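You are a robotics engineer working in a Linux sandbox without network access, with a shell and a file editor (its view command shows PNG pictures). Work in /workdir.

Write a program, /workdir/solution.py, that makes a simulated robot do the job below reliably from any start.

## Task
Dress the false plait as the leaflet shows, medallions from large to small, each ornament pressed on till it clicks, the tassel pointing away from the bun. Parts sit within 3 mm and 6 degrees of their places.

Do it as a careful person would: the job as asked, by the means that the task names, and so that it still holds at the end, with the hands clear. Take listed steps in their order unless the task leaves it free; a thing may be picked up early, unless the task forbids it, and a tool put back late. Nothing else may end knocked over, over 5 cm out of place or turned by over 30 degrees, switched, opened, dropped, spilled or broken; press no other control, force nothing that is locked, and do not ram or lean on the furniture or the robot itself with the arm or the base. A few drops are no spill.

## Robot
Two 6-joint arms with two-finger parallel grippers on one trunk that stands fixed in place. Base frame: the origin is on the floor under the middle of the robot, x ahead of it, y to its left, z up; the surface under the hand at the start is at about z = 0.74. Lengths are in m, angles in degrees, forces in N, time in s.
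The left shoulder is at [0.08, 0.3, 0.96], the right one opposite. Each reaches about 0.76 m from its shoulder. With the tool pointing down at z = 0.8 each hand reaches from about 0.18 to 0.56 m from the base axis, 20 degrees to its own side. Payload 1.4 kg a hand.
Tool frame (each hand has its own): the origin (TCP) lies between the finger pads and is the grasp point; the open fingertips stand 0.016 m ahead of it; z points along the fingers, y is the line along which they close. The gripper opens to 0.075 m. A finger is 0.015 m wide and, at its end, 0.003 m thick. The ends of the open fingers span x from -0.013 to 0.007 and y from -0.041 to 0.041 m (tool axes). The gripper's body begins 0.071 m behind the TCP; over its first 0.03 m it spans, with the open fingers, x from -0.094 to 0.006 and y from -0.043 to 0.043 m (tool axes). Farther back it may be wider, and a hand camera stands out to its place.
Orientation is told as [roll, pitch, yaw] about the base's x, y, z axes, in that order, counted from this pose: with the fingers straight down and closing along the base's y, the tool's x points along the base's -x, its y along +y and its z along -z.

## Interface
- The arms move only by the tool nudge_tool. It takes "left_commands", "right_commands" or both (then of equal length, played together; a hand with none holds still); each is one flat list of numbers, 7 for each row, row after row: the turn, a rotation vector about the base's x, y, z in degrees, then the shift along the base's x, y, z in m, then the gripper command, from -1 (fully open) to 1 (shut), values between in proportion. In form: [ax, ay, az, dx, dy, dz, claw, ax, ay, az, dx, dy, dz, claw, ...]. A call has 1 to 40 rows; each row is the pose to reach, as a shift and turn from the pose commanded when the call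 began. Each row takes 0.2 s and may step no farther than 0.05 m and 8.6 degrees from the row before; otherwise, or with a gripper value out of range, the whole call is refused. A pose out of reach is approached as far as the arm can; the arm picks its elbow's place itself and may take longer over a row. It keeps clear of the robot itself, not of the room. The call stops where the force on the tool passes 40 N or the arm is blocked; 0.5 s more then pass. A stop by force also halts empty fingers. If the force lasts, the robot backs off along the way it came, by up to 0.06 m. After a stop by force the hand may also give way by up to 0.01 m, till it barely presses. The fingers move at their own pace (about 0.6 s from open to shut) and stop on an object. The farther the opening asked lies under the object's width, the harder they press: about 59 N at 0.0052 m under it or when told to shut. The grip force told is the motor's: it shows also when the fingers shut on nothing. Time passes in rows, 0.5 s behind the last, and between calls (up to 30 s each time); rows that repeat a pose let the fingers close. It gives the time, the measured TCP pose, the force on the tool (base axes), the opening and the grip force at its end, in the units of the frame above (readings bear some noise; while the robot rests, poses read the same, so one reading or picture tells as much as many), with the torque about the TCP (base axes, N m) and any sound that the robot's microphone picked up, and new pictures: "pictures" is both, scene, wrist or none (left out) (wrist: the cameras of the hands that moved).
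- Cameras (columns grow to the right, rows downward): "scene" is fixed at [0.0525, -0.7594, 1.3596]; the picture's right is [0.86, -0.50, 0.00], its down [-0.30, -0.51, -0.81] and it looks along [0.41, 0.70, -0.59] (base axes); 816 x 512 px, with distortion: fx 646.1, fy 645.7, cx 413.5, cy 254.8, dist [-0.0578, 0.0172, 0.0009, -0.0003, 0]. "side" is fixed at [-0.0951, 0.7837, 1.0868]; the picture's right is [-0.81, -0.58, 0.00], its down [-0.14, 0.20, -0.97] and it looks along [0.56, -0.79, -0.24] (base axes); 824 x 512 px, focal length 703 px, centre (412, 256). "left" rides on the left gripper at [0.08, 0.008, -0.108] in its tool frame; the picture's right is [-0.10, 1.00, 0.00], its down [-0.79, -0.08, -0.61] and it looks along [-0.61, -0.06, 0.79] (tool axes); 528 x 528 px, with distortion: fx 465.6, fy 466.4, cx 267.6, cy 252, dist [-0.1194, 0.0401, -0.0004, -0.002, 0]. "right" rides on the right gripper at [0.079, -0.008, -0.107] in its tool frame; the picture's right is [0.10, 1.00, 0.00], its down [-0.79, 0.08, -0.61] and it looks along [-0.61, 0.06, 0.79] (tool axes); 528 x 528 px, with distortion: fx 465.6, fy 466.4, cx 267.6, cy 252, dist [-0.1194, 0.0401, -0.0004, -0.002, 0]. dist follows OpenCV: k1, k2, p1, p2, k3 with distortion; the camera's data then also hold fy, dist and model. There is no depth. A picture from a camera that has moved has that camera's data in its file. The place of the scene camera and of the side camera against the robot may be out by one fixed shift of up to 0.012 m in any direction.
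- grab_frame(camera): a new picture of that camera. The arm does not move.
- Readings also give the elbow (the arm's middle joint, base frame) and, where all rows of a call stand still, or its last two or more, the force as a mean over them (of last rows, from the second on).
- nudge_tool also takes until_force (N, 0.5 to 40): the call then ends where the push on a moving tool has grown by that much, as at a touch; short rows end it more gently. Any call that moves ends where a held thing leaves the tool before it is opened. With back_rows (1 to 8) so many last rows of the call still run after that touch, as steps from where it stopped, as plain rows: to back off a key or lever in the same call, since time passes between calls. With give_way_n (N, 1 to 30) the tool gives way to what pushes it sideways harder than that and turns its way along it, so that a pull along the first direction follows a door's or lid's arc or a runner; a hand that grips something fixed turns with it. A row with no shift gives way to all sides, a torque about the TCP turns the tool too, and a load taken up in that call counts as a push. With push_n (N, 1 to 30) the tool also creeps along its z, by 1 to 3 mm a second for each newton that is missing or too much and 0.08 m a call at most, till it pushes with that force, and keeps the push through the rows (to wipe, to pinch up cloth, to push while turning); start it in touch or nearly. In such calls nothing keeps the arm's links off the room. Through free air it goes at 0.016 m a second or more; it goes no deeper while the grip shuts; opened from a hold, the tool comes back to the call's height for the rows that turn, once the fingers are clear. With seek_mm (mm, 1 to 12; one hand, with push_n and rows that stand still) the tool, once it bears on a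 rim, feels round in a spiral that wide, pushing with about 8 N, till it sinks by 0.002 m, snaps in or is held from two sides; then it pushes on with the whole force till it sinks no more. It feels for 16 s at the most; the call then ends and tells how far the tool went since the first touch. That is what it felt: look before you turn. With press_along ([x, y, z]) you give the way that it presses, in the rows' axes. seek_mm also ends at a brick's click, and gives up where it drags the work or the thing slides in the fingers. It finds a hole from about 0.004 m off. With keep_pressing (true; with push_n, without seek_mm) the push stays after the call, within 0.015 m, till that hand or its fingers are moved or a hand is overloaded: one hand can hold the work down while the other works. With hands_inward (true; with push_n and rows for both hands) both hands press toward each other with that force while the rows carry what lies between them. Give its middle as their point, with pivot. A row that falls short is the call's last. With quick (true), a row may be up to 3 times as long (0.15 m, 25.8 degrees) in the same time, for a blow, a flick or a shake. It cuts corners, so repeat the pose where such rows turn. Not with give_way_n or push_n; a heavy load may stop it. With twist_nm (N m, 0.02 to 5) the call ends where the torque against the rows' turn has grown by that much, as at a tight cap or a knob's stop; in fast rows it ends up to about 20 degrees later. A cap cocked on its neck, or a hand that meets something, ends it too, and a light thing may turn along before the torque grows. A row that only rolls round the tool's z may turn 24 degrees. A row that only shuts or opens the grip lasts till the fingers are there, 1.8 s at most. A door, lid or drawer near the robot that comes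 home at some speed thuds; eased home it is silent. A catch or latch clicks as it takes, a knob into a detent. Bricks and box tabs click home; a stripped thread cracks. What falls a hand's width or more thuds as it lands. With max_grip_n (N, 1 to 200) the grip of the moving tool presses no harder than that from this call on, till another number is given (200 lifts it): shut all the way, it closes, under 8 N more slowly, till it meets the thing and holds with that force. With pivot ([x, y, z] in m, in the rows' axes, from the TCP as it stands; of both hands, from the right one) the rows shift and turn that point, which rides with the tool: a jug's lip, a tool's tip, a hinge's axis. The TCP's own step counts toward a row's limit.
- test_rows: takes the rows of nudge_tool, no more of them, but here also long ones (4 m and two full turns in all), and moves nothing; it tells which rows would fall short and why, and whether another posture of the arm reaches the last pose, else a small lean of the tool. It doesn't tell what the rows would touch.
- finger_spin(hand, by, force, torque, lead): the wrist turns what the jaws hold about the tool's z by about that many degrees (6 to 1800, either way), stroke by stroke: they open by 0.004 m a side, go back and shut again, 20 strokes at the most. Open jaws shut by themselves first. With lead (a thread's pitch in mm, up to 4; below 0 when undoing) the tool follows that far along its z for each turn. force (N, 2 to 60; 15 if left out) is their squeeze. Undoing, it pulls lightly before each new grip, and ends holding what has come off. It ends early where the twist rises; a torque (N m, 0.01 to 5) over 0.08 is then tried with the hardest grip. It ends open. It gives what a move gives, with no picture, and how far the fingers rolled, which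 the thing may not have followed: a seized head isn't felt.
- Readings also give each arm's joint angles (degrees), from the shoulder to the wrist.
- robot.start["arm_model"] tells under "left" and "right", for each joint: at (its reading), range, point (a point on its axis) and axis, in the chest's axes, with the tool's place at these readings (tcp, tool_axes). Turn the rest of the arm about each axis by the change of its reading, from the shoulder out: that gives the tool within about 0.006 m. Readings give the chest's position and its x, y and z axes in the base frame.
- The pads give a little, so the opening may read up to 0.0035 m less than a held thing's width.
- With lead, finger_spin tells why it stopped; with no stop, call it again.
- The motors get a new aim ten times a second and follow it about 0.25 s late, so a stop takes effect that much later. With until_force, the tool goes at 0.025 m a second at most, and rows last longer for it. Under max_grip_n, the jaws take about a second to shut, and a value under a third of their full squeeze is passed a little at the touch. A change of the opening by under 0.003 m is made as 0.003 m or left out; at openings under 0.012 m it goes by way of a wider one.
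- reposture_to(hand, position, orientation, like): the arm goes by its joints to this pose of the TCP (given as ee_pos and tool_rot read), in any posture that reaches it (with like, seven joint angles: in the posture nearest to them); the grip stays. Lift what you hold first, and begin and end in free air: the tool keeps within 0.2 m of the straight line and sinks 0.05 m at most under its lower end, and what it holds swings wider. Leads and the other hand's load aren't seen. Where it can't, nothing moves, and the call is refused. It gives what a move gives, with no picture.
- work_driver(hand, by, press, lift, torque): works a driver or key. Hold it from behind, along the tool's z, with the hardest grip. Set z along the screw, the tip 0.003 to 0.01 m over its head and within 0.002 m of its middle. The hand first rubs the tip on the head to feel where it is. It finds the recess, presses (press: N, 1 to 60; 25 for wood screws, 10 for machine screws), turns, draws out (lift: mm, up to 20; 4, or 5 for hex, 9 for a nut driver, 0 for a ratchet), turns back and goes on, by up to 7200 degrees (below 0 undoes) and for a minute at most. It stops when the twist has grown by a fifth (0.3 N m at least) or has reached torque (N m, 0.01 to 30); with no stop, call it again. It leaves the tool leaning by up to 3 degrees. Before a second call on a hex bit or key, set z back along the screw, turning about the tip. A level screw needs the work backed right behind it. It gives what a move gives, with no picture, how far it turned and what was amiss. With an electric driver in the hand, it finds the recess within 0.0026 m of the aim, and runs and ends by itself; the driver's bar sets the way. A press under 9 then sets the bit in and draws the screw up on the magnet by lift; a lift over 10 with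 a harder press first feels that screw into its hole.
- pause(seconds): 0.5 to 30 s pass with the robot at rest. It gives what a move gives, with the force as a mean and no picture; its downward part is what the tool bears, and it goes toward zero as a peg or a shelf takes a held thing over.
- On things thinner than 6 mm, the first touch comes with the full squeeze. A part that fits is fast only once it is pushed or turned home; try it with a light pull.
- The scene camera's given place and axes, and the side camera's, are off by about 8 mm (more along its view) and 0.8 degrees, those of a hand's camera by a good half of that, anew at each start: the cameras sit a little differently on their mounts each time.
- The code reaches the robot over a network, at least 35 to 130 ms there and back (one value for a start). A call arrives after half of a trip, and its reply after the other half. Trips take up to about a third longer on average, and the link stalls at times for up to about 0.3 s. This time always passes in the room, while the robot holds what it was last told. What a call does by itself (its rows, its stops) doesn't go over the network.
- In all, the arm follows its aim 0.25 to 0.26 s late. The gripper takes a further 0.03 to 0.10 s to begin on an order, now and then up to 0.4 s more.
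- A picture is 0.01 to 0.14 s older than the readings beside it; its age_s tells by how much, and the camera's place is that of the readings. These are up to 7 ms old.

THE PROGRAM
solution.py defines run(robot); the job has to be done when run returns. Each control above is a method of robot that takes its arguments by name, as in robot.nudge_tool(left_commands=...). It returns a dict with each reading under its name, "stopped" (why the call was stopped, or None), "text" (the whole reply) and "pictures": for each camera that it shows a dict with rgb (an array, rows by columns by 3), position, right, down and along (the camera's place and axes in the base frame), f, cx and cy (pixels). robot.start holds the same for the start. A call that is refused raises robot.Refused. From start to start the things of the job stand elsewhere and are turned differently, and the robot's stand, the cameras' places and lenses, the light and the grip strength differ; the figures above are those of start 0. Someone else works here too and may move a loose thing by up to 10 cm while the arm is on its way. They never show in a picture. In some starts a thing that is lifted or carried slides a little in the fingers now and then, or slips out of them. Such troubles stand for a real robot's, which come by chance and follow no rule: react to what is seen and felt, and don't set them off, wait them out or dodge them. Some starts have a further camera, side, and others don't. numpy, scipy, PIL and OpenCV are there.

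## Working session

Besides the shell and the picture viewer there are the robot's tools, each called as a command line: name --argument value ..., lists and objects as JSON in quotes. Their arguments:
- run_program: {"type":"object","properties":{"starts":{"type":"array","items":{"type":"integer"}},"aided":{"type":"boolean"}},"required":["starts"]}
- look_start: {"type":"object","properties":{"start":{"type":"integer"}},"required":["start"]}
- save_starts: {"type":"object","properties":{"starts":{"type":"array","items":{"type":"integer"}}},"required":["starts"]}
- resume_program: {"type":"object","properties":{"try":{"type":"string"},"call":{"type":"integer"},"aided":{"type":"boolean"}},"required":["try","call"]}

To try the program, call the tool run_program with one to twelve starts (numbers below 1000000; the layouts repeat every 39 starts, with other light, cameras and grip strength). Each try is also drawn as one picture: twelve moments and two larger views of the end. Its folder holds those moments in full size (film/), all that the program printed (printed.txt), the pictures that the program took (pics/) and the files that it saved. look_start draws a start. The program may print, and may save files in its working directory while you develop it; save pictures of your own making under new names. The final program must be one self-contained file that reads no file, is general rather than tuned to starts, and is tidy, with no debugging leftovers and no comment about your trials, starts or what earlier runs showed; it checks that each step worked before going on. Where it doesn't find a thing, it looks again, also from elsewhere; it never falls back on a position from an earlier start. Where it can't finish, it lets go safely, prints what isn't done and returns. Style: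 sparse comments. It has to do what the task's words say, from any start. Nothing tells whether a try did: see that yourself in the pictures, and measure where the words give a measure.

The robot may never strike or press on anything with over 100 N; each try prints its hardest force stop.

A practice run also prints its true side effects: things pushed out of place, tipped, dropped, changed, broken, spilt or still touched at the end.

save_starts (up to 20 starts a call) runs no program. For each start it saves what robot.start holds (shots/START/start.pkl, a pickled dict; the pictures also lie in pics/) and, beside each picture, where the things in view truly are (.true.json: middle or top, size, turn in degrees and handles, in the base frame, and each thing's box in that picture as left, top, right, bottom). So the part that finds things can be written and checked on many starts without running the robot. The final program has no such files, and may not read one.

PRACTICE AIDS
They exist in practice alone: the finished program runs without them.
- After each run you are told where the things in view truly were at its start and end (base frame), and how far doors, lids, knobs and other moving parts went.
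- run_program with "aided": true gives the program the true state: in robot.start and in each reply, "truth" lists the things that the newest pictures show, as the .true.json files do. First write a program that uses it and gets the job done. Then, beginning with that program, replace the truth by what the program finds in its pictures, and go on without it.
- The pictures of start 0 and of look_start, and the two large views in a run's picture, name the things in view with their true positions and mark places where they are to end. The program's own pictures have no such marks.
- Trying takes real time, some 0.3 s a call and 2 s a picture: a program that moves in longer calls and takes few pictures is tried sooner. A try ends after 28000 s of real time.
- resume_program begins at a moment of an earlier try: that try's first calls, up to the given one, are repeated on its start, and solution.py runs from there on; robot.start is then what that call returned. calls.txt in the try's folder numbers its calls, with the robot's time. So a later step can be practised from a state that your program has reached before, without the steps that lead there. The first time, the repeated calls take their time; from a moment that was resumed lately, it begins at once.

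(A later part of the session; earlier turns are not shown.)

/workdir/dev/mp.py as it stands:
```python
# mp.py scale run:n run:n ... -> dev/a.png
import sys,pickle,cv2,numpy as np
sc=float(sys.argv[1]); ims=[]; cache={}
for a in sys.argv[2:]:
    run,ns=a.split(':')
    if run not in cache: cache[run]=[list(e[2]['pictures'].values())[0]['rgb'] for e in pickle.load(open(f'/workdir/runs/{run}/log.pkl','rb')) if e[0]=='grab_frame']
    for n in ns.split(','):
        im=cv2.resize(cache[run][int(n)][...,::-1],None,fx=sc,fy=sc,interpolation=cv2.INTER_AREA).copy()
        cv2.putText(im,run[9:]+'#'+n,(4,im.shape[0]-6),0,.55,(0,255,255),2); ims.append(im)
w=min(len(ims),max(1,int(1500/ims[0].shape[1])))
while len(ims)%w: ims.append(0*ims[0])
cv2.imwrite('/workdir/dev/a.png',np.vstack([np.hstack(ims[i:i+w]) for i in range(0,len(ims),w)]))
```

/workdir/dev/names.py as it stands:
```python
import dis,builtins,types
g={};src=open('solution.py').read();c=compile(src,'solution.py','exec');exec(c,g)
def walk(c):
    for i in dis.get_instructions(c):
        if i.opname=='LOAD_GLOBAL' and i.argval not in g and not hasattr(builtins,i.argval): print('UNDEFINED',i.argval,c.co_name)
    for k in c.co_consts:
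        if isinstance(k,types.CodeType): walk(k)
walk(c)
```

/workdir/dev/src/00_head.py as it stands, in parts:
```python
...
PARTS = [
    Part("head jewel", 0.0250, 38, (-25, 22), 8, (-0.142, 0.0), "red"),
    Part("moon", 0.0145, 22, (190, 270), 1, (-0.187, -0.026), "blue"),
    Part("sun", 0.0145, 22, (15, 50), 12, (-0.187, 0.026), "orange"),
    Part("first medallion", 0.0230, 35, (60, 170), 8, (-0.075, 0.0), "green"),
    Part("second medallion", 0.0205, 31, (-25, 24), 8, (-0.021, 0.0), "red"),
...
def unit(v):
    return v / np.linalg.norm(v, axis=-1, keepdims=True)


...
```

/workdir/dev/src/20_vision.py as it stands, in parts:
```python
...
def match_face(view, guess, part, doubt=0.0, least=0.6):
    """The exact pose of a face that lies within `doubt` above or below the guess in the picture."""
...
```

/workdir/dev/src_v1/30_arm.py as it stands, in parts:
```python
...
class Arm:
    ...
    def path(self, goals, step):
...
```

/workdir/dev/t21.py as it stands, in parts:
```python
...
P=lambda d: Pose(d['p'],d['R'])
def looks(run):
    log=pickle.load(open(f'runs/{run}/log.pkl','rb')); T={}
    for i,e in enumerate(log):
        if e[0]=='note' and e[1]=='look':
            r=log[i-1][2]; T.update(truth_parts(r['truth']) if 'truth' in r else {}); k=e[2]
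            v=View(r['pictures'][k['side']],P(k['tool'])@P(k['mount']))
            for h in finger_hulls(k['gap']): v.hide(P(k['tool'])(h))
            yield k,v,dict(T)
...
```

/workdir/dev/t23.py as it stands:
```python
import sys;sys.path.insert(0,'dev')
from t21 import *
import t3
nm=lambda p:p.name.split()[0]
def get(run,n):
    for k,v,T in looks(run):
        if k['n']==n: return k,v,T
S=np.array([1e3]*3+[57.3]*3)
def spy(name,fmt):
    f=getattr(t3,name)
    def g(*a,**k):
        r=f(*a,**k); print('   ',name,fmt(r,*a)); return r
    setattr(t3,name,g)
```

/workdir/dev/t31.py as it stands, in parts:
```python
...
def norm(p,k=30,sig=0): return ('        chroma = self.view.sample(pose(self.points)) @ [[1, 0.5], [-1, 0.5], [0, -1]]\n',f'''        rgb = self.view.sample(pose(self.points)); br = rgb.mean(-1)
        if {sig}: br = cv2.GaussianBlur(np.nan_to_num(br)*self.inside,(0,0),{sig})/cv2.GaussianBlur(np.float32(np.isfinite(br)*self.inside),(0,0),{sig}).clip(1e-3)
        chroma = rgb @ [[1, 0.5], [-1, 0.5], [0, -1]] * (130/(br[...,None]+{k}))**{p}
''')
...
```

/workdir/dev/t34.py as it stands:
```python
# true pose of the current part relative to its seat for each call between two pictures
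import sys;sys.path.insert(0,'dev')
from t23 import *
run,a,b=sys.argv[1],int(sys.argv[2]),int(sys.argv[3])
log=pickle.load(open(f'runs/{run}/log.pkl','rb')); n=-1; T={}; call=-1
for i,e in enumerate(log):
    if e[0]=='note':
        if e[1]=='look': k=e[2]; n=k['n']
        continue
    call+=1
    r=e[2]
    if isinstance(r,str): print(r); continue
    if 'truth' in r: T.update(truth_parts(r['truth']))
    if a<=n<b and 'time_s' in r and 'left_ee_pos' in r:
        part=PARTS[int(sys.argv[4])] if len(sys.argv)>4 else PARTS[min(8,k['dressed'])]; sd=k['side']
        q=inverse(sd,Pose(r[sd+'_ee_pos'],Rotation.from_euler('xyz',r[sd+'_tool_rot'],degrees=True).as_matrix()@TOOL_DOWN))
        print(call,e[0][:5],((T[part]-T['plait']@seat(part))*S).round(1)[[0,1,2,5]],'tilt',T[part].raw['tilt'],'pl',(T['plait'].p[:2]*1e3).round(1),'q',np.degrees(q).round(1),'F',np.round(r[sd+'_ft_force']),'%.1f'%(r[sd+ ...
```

```bash
cd /workdir; python3 dev/t34.py 022_start103 99 100 | head -13 | sed 's/  */ /g; s/pl \[[^]]*\]//'; grep "true fifth" runs/022_start103/out.txt;  python3 dev/t34.py 022_start104 98 99 5 | head -11 | sed 's/  */ /g; s/pl \[[^]]*\]//'; python3 dev/mp.py .9 022_start103:99 022_start104:98
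```

```text
432 nudge [ 0.4 -0.6 4.2 -90. ] tilt 0  q [-57.8 65.9 -46.3 -36.5 -9.9 -25.5] F [0. 1. 0.] 24.8 
433 nudge [ -0.6 0.4 2.2 -90. ] tilt 0  q [-57.8 65.5 -44.9 -37.5 -9.9 -25.5] F [ 4. -5. 1.] 24.8 
434 nudge [ -0.6 0.4 1.2 -90. ] tilt 0  q [-57.8 65.4 -44.5 -38. -9.8 -25.5] F [ 5. -9. 3.] 24.8 
435 nudge [ -0.6 0.4 1.2 -90. ] tilt 0  q [-57.9 65.3 -44.4 -38. -9.9 -25.5] F [ 4. -6. 0.] 24.8 
436 nudge [ 0.4 0.4 1.2 -90. ] tilt 0  q [-57.8 65.2 -44.2 -38.1 -9.8 -25.5] F [-0. 1. -1.] 24.8 
437 nudge [ 0.4 -1.6 6.2 -90. ] tilt 0  q [-57.7 64.8 -44.2 -38.2 -9.9 -25.4] F [-2. 5. -1.] 24.8 
438 nudge [ -0.6 -1.6 4.2 -90. ] tilt 0  q [-57.7 65.2 -44.5 -38.1 -10.2 -25.5] F [-3. 5. -1.] 24.8 
439 nudge [ 0.4 -1.6 4.2 -90. ] tilt 0  q [-57.8 65.1 -44.4 -38.3 -10.2 -25.5] F [-2. 3. 0.] 24.8 
440 nudge [ 0.4 -1.6 4.2 -90. ] tilt 0  q [-57.8 65.2 -44.5 -38.3 -10. -25.5] F [-0. -0. 1.] 24.8 
441 nudge [ 0.4 -2.6 4.2 -90. ] tilt 0  q [-57.6 65.8 -45.8 -37.4 -10.1 -25.5] F [-5. 8. -1.] 24.8 
442 nudge [ 2.4 -4.6 7.2 -90. ] tilt 0  q [-57.6 66.6 -47.9 -36.2 -10.2 -25.4] F [-6. 9. -2.] 24.8 
443 nudge [ 2.4 -4.6 5.2 -90. ] tilt 0  q [-57.8 66.5 -46.9 -37. -9.9 -25.5] F [ 1. -1. 14.] 24.8 
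444 nudge [ 2.4 -4.6 5.2 -90. ] tilt 0  q [-57.8 66.4 -46.7 -37.1 -9.9 -25.5] F [-0. 1. 17.] 24.8 
true fifth [  0.6   0.3   0.2   0.    0.  -90. ] 0
371 nudge [ 1. 1. 10.2 0. ] tilt 1  q [ 25.7 47.9 -12.4 -54.7 -4.5 -12.9] F [6. 3. 1.] 34.2 
372 nudge [ 1. 1. 10.2 0. ] tilt 1  q [ 25.6 48. -12.5 -54.7 -4.3 -12.8] F [3. 2. 1.] 34.2 
373 nudge [ 1. 1. 10.2 0. ] tilt 1  q [ 25.4 47.9 -12.5 -54.7 -4.3 -12.9] F [2. 2. 1.] 34.2 
374 nudge [1. 2. 9.2 0. ] tilt 1  q [ 25.4 48. -12.5 -54.8 -3.9 -13. ] F [-1. -1. 1.] 34.2 
375 nudge [1. 2. 9.2 0. ] tilt 1  q [ 25.3 48.1 -12.6 -54.6 -3.7 -13.1] F [2. 2. 1.] 34.2 
376 nudge [2. 2. 9.2 0. ] tilt 1  q [ 25.2 48.5 -13.3 -54.3 -3.5 -13.2] F [-5. -3. 0.] 34.2 
377 nudge [ 2. 2. 9.2 -1. ] tilt 1  q [ 25.3 48.6 -13.6 -53.9 -3.6 -13.4] F [-2. -0. -0.] 34.2 
378 nudge [ 2. 2. 9.2 -1. ] tilt 1  q [ 25.3 48.6 -13.6 -53.9 -3.5 -13.4] F [-1. -2. 2.] 34.2 
379 nudge [ 2. 3. 9.2 -1. ] tilt 1  q [ 25.2 48.7 -13.8 -53.7 -3.5 -13.6] F [-5. -2. -0.] 34.2 
380 nudge [2. 3. 9.2 0. ] tilt 1  q [ 25.3 48.8 -14.1 -53.6 -3.2 -12.6] F [-0. -1. 0.] 34.2 
381 nudge [2. 3. 9.2 0. ] tilt 1  q [ 25.4 48.8 -14. -53.6 -3.2 -12.7] F [-6. -2. 0.] 34.2 
```

View /workdir/dev/a.png

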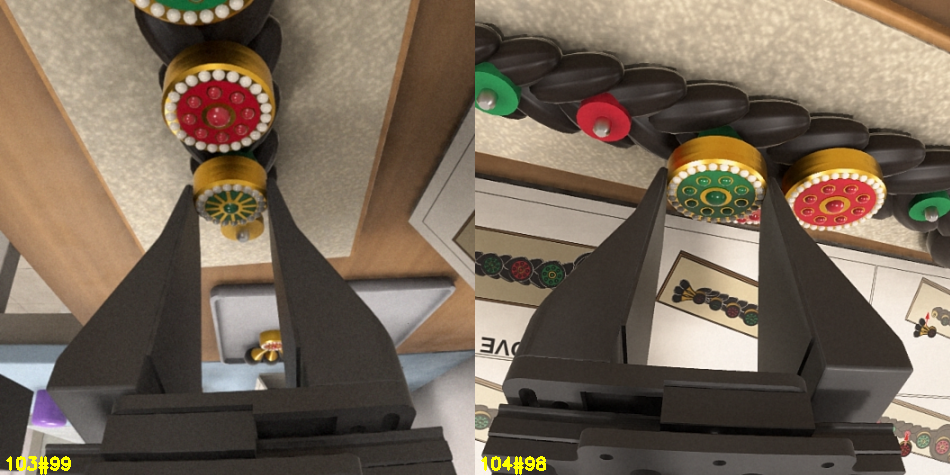

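```bash
cd /workdir; cat > dev/t42.py <<'E'
import sys;sys.path.insert(0,'dev')
from t23 import *
from multiprocessing import Pool
def one(run):
    out=[]; last=None
    for k,v,T in looks(run):
        if k['by']=='bring' and k['hold']:
            if last!='bring': pre=P(k['hold']); j=0
            part=PARTS[k['dressed']]; e=P(k['tool'])@pre; s=match_face(v,e,part); j+=1
            if s:
                ray=unit(e.p-v.camera.p); c=s.pose.p-e.p
                out.append((k['dressed'],j,c@ray*1e3,np.linalg.norm(np.cross(c,ray))*1e3,s.support,np.sqrt(ray@s.covariance[:3,:3]@ray)*1e3))
        last=k['by']
    return out
cv2.setNumThreads(1)
with Pool(2) as p: E=np.array(sum(p.map(one,[r[5:] for r in sorted(glob.glob('runs/021*'))]),[]))
np.save('dev/t42.npy',E)
for i in range(9): e=E[E[:,0]==i]; print(nm(PARTS[i]),len(e),e[:,2:].mean(0),e[:,2].std().round(1),np.percentile(e[:,2],[0,100]))
for a,b in((.5,.8),(.8,.87),(.87,.92),(.92,.95),(.95,1)): e=E[(E[:,4]>a)&(E[:,4]<=b)]; print(a,b,len(e),e[:,2].mean().round(1),e[:,2].std().round(1),e[:,5].mean().round(2))
E
python3 dev/t42.py
```

```text
head 42 [0.34 0.63 0.92 0.78] 0.9 [-1.39  1.57]
moon 45 [0.13 0.55 0.94 0.87] 1.8 [-4.53  3.02]
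sun 39 [0.36 0.42 0.94 0.84] 1.0 [-1.07  2.57]
first 36 [0.11 0.35 0.94 0.67] 1.2 [-1.85  2.6 ]
second 36 [1.82 0.36 0.9  0.88] 1.3 [-0.17  4.84]
third 36 [0.21 0.59 0.88 0.9 ] 0.8 [-1.62  1.44]
fourth 45 [0.64 0.46 0.87 1.1 ] 0.8 [-0.78  2.12]
fifth 51 [-1.33  0.47  0.83  1.27] 0.9 [-3.    0.16]
tassel 36 [-0.26  0.69  0.92  0.87] 0.7 [-1.17  1.41]
0.5 0.8 14 -1.2 1.3 1.68
0.8 0.87 72 0.1 1.8 1.2
0.87 0.92 105 0.4 1.2 0.95
0.92 0.95 126 0.4 1.1 0.78
0.95 1 49 -0.3 0.9 0.61
```

```bash
cd /workdir; ls dev dev/src; wc -l dev/src/*; cat dev/build.sh
```

```text
dev:
G.pkl
a.png
an1.py
an2.py
an3.py
b.png
base0.py
base1.py
build.sh
cal.py
cams.pkl
ed.py
exp
face.py
fing.py
kin.py
kin0.py
lay.py
level.py
m_scene.png
m_side.png
mont.py
moves.pkl
moves.py
mp.py
names.py
padmodel.py
pics.py
rect.py
sfm.py
src
src_v1
src_v2
src_v3
stat.py
summ.sh
t1.pkl
t1.py
t10.pkl
t10.py
t11.py
t12.py
t13.py
t14.py
t15.py
t16.py
t17.pkl
t17.py
t18.py
t19.py
t2.py
t20.py
t21.pkl
t21.py
t22.py
t23.py
t24.py
t25.pkl
t25.py
t26.py
t27.pkl
t27.py
t28.py
t29.py
t3.py
t30.py
t31.py
t32.py
t33.py
t34.py
t35.pkl
t35.py
t36.py
t37.py
t38.py
t39.pkl
t39.py
t4.py
t40.py
t41.py
t42.npy
t42.py
t5.py
t6.py
t7.py
t8.py
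t9.py
tab.py
tilted_vision_backup.txt
vis0.py
z1.py

dev/src:
00_head.py
10_kin.py
20_vision.py
30_arm.py
40_map.py
50_plan.py
60_job.py
  114 dev/src/00_head.py
   68 dev/src/10_kin.py
  456 dev/src/20_vision.py
  194 dev/src/30_arm.py
   85 dev/src/40_map.py
  145 dev/src/50_plan.py
  241 dev/src/60_job.py
 1303 total
#!/bin/bash
# build.sh -> final solution;  build.sh log [exp..] -> solution + logger + trace + experiments
cd /workdir
if [ -z "$1" ]; then cat dev/src/*.py > solution.py
else shift; cat dev/src/*.py $(for e in "$@"; do echo dev/exp/$e.py; done) dev/exp/logger.py dev/exp/trace.py > solution.py; fi
python3 dev/names.py; wc -l solution.py
```

```bash
cd /workdir; cat dev/src/00_head.py dev/src/10_kin.py dev/src/30_arm.py
```

```text
"""Dress the false plait: find each ornament, carry it to its stud and press it home."""
from collections import namedtuple
from contextlib import suppress
from itertools import chain, combinations, product

import cv2
import numpy as np
from scipy.linalg import block_diag
from scipy.ndimage import gaussian_filter1d, maximum_filter
from scipy.spatial.transform import Rotation

UP = np.array([0.0, 0.0, 1.0])

# The kit in the leaflet's order. Studs are in the plait's frame, whose x runs
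# from the bun to the tassel. A face repeats `folds` times in a full turn.
Part = namedtuple("Part", "name radius pearls hues folds stud pad")
PARTS = [
    Part("head jewel", 0.0250, 38, (-25, 22), 8, (-0.142, 0.0), "red"),
    Part("moon", 0.0145, 22, (190, 270), 1, (-0.187, -0.026), "blue"),
    Part("sun", 0.0145, 22, (15, 50), 12, (-0.187, 0.026), "orange"),
    Part("first medallion", 0.0230, 35, (60, 170), 8, (-0.075, 0.0), "green"),
    Part("second medallion", 0.0205, 31, (-25, 24), 8, (-0.021, 0.0), "red"),
    Part("third medallion", 0.0180, 27, (60, 170), 8, (0.028, 0.0), "green"),
    Part("fourth medallion", 0.0155, 23, (-25, 21), 8, (0.072, 0.0), "red"),
    Part("fifth medallion", 0.0130, 20, (38, 170), 12, (0.111, 0.0), "green"),
    Part("tassel", 0.0130, 20, (-25, 33), 1, (0.148, 0.0), "yellow"),
]
MOON, TASSEL, PLAIT = PARTS[1], PARTS[-1], "plait"
PAD_CHROMA = {"red": (1, -1, 0), "green": (-1, 1, 0), "blue": (-1, 0, 1),
              "orange": (1, 0, -1), "yellow": (0.5, 0.5, -1)}
PAD_RADIUS, PIN_RADIUS, PIN_HEIGHT = 0.0095, 0.0027, 0.0065
PEARL_RADIUS, PEARL_INSET = 0.0016, 0.00255
STRANDS = np.radians([-22, 0, 22])
FACE_HEIGHT = 0.011
FELT_HALF, BOARD_HALF = np.array([0.216, 0.0585]), np.array([0.22, 0.0625])
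TABLE_Z, TRAY_Z, FELT_Z, PAD_Z = 0.740, 0.745, 0.754, 0.7728


class Setback(Exception):
    """A step did not work."""


def unit(v):
    return v / np.linalg.norm(v, axis=-1, keepdims=True)


def turn(vector):
    return cv2.Rodrigues(np.array(vector, float))[0]


def turn_vector(matrix):
    return Rotation.from_matrix(matrix).as_rotvec()


def circle(angles):
    return np.stack([np.cos(angles), np.sin(angles), np.zeros_like(angles)], -1)


def spokes(count):
    return circle(np.arange(count) * 2 * np.pi / count)


def wrap(angle, period=2 * np.pi):
    return (angle + period / 2) % period - period / 2


class Pose:
    """A rigid placing; `a @ b` chains two and `a(points)` maps points."""

    def __init__(self, p=(0, 0, 0), R=np.eye(3)):
        self.p, self.R = np.array(p, float), np.array(R, float)

    def __call__(self, points):
        return np.asarray(points) @ self.R.T + self.p

    def __matmul__(self, other):
        return Pose(self(other.p), self.R @ other.R)

    def __sub__(self, other):
        return np.r_[self.p - other.p, turn_vector(self.R @ other.R.T)]

    def inverse(self):
        return Pose(-self.p @ self.R, self.R.T)

    def moved(self, shift=(0, 0, 0), spin=(0, 0, 0)):
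        return Pose(self.p + shift, turn(spin) @ self.R)

    @property
    def yaw(self):
        return np.arctan2(self.R[1, 0] - self.R[0, 1], self.R[0, 0] + self.R[1, 1])

    @property
    def tilt(self):
        return np.arccos(np.clip(self.R[2, 2], -1, 1))


def level(p, yaw=0.0):
    return Pose(p, turn(UP * yaw))


def bulk(part):
    """Upright cylinders that hold a part, as x, y, top and radius in its frame."""
    discs = [(0, 0, 0.003, part.radius)]
    if part is TASSEL:
        discs += [(*way[:2] * far, top, size) for way in circle(STRANDS)
                  for far, top, size in ((0.018, 0, 0.003), (0.03, 0.003, 0.005), (0.046, 0.009, 0.009))]
    return np.array(discs)


def seat(part):
    """Where a part's face belongs, in the plait's frame."""
    return Pose([*part.stud, FACE_HEIGHT])


# ---------------------------------------------------------------- kinematics

JOINT_POINTS = np.array([[0.06, 0, 0.9191], [0.08, 0, 0.96], [0.08, 0, 1.224],
                         [0.325, 0, 1.284], [0.3645, 0, 1.21], [0.325, 0, 1.1747]])
JOINT_AXES = np.array([[0, 0, 1.0], [0, 1, 0], [0, 1, 0], [0, 1, 0], [1, 0, 0], [0, 0, 1]])
JOINT_LIMITS = np.radians([[-140, -88, -88, -178, -88, -118], [140, 118, 85, -2, 88, 118]])
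FOREARM = 0.06 + 0.245j
LEAST_BEND = 0.3
TOOL_DOWN = np.diag([-1.0, 1.0, -1.0])
TOOL_AT_ZERO = Pose([0.281, 0, 1.0437], TOOL_DOWN)
SHOULDER_Y = {"left": 0.3, "right": -0.3}
FULL_GAP = 0.075
FINGERTIP = np.array([0.0068, 0.00166, 0.0148])
PINCH = np.array([0.0005, 0.0, 0.0115])
FINGER_HULLS = [
    np.array([[0.0068, 0.0004, 0.0148], [0.0068, 0.003, 0.0148], [-0.002, 0, 0.016],
              [-0.012, 0, 0.006], [0.0045, 0, -0.001], [0.0045, 0.0065, -0.004],
              [-0.018, 0, -0.004], [-0.018, 0.006, -0.004]]),
    np.array([[0.0045, 0, -0.001], [0.0045, 0.0065, -0.004], [-0.018, 0, -0.004],
              [0, 0.003, -0.062], [0, 0.029, -0.062], [0, 0.027, -0.047],
              [-0.065, 0.003, -0.064], [-0.065, 0.029, -0.07]]),
]


def forward(side, q):
    """The tool's pose, and each joint's point and axis."""
    chain, points, axes = Pose([0, SHOULDER_Y[side], 0]), [], []
    for point, axis, angle in zip(JOINT_POINTS, JOINT_AXES, q):
        points.append(chain(point))
        axes.append(chain.R @ axis)
        R = turn(axis * angle)
        chain = chain @ Pose(point - R @ point, R)
    return chain @ TOOL_AT_ZERO, np.array(points), np.array(axes)


def jacobian(at, points, axes):
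    return np.vstack([np.cross(axes, at - points).T, axes.T])


def inverse(side, goal, least_bend=0.0):
    """The joint angles that put the tool at goal, or as near as the elbow's least bend allows."""
    hand = goal @ TOOL_AT_ZERO.inverse()
    x, y, z = hand([0.325, 0, 1.21]) - [0.06, SHOULDER_Y[side], 0.96]
    swing = np.arctan2(y, x)
    R = turn(-swing * UP) @ hand.R
    pitch = np.arctan2(R[0, 2], R[2, 2])
    reach = complex(z, np.hypot(x, y) - 0.02) + 0.074 * np.exp(1j * pitch)
    upper, lower = 0.264, abs(FOREARM)
    bend = np.arccos(np.clip((abs(reach) ** 2 - upper ** 2 - lower ** 2) / (2 * upper * lower),
                             -1, np.cos(least_bend)))
    shoulder, elbow = np.angle(reach / (upper + lower * np.exp(1j * bend))), bend - np.angle(FOREARM)
    return np.array([swing, shoulder, elbow, pitch - shoulder - elbow,
                     np.arcsin(-R[1, 2]), np.arctan2(R[1, 0], R[1, 1])])


def hand_axes(yaw, lean, roll=0.0):
    """Tool axes with the fingers leaning outward by `lean` toward `yaw`."""
    return turn(UP * yaw) @ turn([0, -lean, 0]) @ turn([roll, 0, 0]) @ TOOL_DOWN


def hand_angles(axes):
    return Rotation.from_matrix(axes @ TOOL_DOWN).as_euler("ZYX") * [1, -1, 1]


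def finger_hulls(gap):
    return [(hull + [0, gap / 2, 0]) * [1, sign, 1] for hull in FINGER_HULLS for sign in (-1, 1)]



# ---------------------------------------------------------------------- arms

JOINT_SIGNS = {"left": [-1, 1, 1, 1, 1, 1], "right": [1, 1, 1, 1, -1, -1]}
JOINT_STIFFNESS = np.array([80.0, 80, 80, 10, 10, 10])


class Arm:
    """One arm, driven by its joints so that their friction and reading errors can be made up for."""

    def __init__(self, robot, side, errors):
        self.robot, self.side = robot, side
        self.offsets, self.shift = errors[:6], errors[6:]
        self.opening = FULL_GAP
        self.load = self.hold = self.taken_at = None
        self.clicked = False
        self.read(robot.start)
        self.aim = self.q
        self.first_picture = self.picture()
        self.given_mount = forward(side, self.q)[0].inverse() @ camera_pose(self.first_picture)
        self.mount = self.given_mount

    def read(self, reply):
        angles = reply[f"{self.side}_tool_rot"]
        axes = Rotation.from_euler("xyz", angles, degrees=True).as_matrix() @ TOOL_DOWN
        self.q = inverse(self.side, Pose(reply[f"{self.side}_ee_pos"], axes))
        self.reply, self.gap = reply, reply[f"{self.side}_finger_gap"]
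        self.clicked |= any(sound in str(reply.get("heard")) for sound in ("snap", "click"))

    @property
    def tool(self):
        return forward(self.side, self.q + self.offsets)[0].moved(self.shift)

    def jacobian(self, at):
        return jacobian(at - self.shift, *forward(self.side, self.q + self.offsets)[1:])

    def joints(self, goal):
        least_bend = LEAST_BEND + max(self.offsets[2], 0)
        return inverse(self.side, goal.moved(-self.shift), least_bend) - self.offsets

    def slack(self, q, way):
        """How far each joint trails its command when it moves this way; more so under load."""
        _, points, _ = forward(self.side, q)
        shoulder, elbow = np.linalg.norm((points[5] - points[1:3])[:, :2], axis=1)
        forth = [0.58, 0.55 + 2.3 * shoulder, 0.28 + 2 * elbow, 1.3, 1.08, 1.03]
        back = [0.56, 1.05 + 1.35 * shoulder, 1.07, 1.3, 1.1, 1.03]
        return way * np.radians(np.where(way > 0, forth, back))

    def picture(self):
        return self.robot.grab_frame(camera=self.side)["pictures"][self.side]

    def look(self):
        picture = self.picture()
        self.q = inverse(self.side, camera_pose(picture) @ self.given_mount.inverse())
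        view = View(picture, self.tool @ self.mount)
        for hull in finger_hulls(self.gap):
            view.hide(self.tool(hull))
        if self.load:
            self.see_load(view)
        return view

    def see_load(self, view):
        """Measure how the part sits in the fingers, then hide it from the view."""
        expected = self.tool @ self.hold
        sighting = match_face(view, expected, self.load, 0.008) if self.grips() else None
        if sighting is None:
            raise Setback(f"the {self.load.name} does not sit in the fingers")
        # The fingers' shadow spoils the range, which therefore counts only as far as the part has slid.
        ray, change = unit(sighting.pose.p - view.camera.p), sighting.pose.p - expected.p
        slide = np.linalg.norm(np.cross(change, ray))
        pose = sighting.pose.moved(-0.9 / (1 + (slide / 0.002) ** 2) * (change @ ray) * ray)
        self.hold = self.tool.inverse() @ pose
        if np.linalg.norm(self.hold(-0.004 * UP) - PINCH) > 0.003 + 0.25 * self.load.radius:
            raise Setback(f"the {self.load.name} is held too near its edge")
        for x, y, top, radius in bulk(self.load):
            rim = spokes(24) * (radius + 0.001)
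            view.hide(pose(np.vstack([rim + [x, y, top], rim + [x, y, -FACE_HEIGHT]])))

    def calibrate(self):
        """Find how the camera sits on its mount, with the fingers against changing backgrounds."""
        picture = dict(self.first_picture)
        for lean in (0.9, 0.6, 1.1):
            self.go(Pose([0.4, 1.2 * SHOULDER_Y[self.side], 1.0], hand_axes(0, lean)))
            picture["rgb"] = np.maximum(picture["rgb"], self.picture()["rgb"])
            shift = find_fingertips(View(picture, self.given_mount))
            if shift is not None:
                self.mount = self.given_mount.moved(shift)
                return

    def send(self, aims, **options):
        """Command these joint angles, one set a row; gives the reason if the arm was stopped."""
        fine = []
        for before, after in zip([self.aim] + aims, aims):
            step = (forward(self.side, after)[0] - forward(self.side, before)[0]).reshape(2, 3)
            count = int(max(np.linalg.norm(step, axis=1) / [0.047, 0.145])) + 1
            fine += list(np.linspace(before, after, count + 1)[1:])
        for first in range(0, len(fine), 40):
            origin, rows = forward(self.side, self.aim)[0], []
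            for aim in fine[first:first + 40]:
                step = forward(self.side, aim)[0] - origin
                rows += map(float, [*np.degrees(step[3:]), *step[:3], 1 - 2 * self.opening / FULL_GAP])
            try:
                self.read(self.robot.nudge_tool(**{f"{self.side}_commands": rows}, **options))
            except self.robot.Refused as refusal:
                return str(refusal)
            if self.reply["stopped"]:
                self.aim = self.q
                return self.reply["stopped"]
            self.aim = aim
            if "out of reach" in self.reply["text"]:
                self.aim = self.q
                self.relax()
                return "a pose was out of reach"
        return None

    def relax(self):
        """Command the pose that the arm is in, so that it stops pushing."""
        for _ in range(2):
            q = self.q
            position, orientation, like = (self.reply[f"{self.side}_{name}"]
                                           for name in ("ee_pos", "tool_rot", "joint angles"))
            try:
                self.read(self.robot.reposture_to(hand=self.side, position=position,
                                                  orientation=orientation, like=like))
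                self.aim = q
            except self.robot.Refused:
                if self.aim is not q:
                    self.send(list(np.linspace(self.aim, q, 5)))

    def move(self, aims):
        stopped = self.send(aims)
        if stopped:
            raise Setback(stopped)

    def follow(self, path):
        """Lead each joint along the path by its slack."""
        way, aims = np.zeros(6), [self.q]
        for before, after in zip([self.q] + path, path):
            way = np.clip(way + (after - before) / np.radians(0.15), -1, 1)
            aims.append(after + self.slack(after, way))
        self.move(aims + [aims[-1]] * 2 + [path[-1]])

    def go(self, *goals, step=0.025):
        path, here = [], self.tool
        for goal in goals:
            first, last = (np.r_[pose.p, hand_angles(pose.R)] for pose in (here, goal))
            count = max(np.linalg.norm(goal.p - here.p) / step, np.linalg.norm((last - first)[3:]) / 0.075)
            for spot in np.linspace(first, last, int(count) + 2)[1:]:
                path.append(self.joints(Pose(spot[:3], hand_axes(*spot[3:]))))
            here = goal
        self.follow(path)

    def settle(self, goal, point, tries):
        """Tap the shoulder and the wrist, which stick least, till a point of the tool is at its goal."""
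        boost = np.zeros(6)
        for _ in range(tries):
            miss = np.r_[goal(point) - self.tool(point), (goal - self.tool)[5]]
            miss *= np.abs(miss) > [0, 0, 0.0012, 0.015]
            if np.linalg.norm(miss) < 0.0009:
                return
            miss[2] = max(miss[2], -0.003)
            change = np.zeros(6)
            change[[1, 3, 4, 5]] = np.linalg.solve(self.jacobian(self.tool(point))[[0, 1, 2, 5]][:, [1, 3, 4, 5]], miss)
            way, before = np.sign(change) * (np.abs(change) > 0.002), self.q
            self.move([before + 1.4 * self.slack(before, way) + 2.2 * change.clip(-0.016, 0.016) + way * boost, before])
            boost += 0.005 * (way != 0) * ((self.q - before) * way < 0.3 * np.abs(change)) * (boost < 0.012)

    def press(self, goal, most):
        """Go down to goal and push the held part straight down till it clicks."""
        lead = self.slack(self.q, np.clip(np.linalg.solve(self.jacobian(goal.p), -np.eye(6)[2]), -1, 1))
        home = self.joints(goal) + lead
        per_newton = -self.jacobian(goal(self.hold.p))[2] / JOINT_STIFFNESS
        for forces in np.split(np.arange(most + 1), range(10, most, 3)):
            if self.clicked or self.send(list(home + forces[:, None] * per_newton)):
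                break
        self.relax()
        return self.clicked

    def grips(self):
        return -0.004 < self.gap - 2 * self.load.radius < 0.001

    def take(self, part, pose):
        self.load, self.hold, self.taken_at = part, self.tool.inverse() @ pose, self.tool
        self.hold.p[1] = 0
        self.opening, self.clicked = 0, False
        self.move([self.aim] * 3)
        if not self.grips():
            raise Setback(f"the fingers did not close on the {part.name}")

    def let_go(self):
        self.opening = max(2 * self.load.radius, self.gap) + 0.007
        self.load = None
        self.send([self.aim] * 3)
        self.go(self.tool.moved(0.015 * UP), self.tool.moved(0.05 * UP), step=0.008)
```

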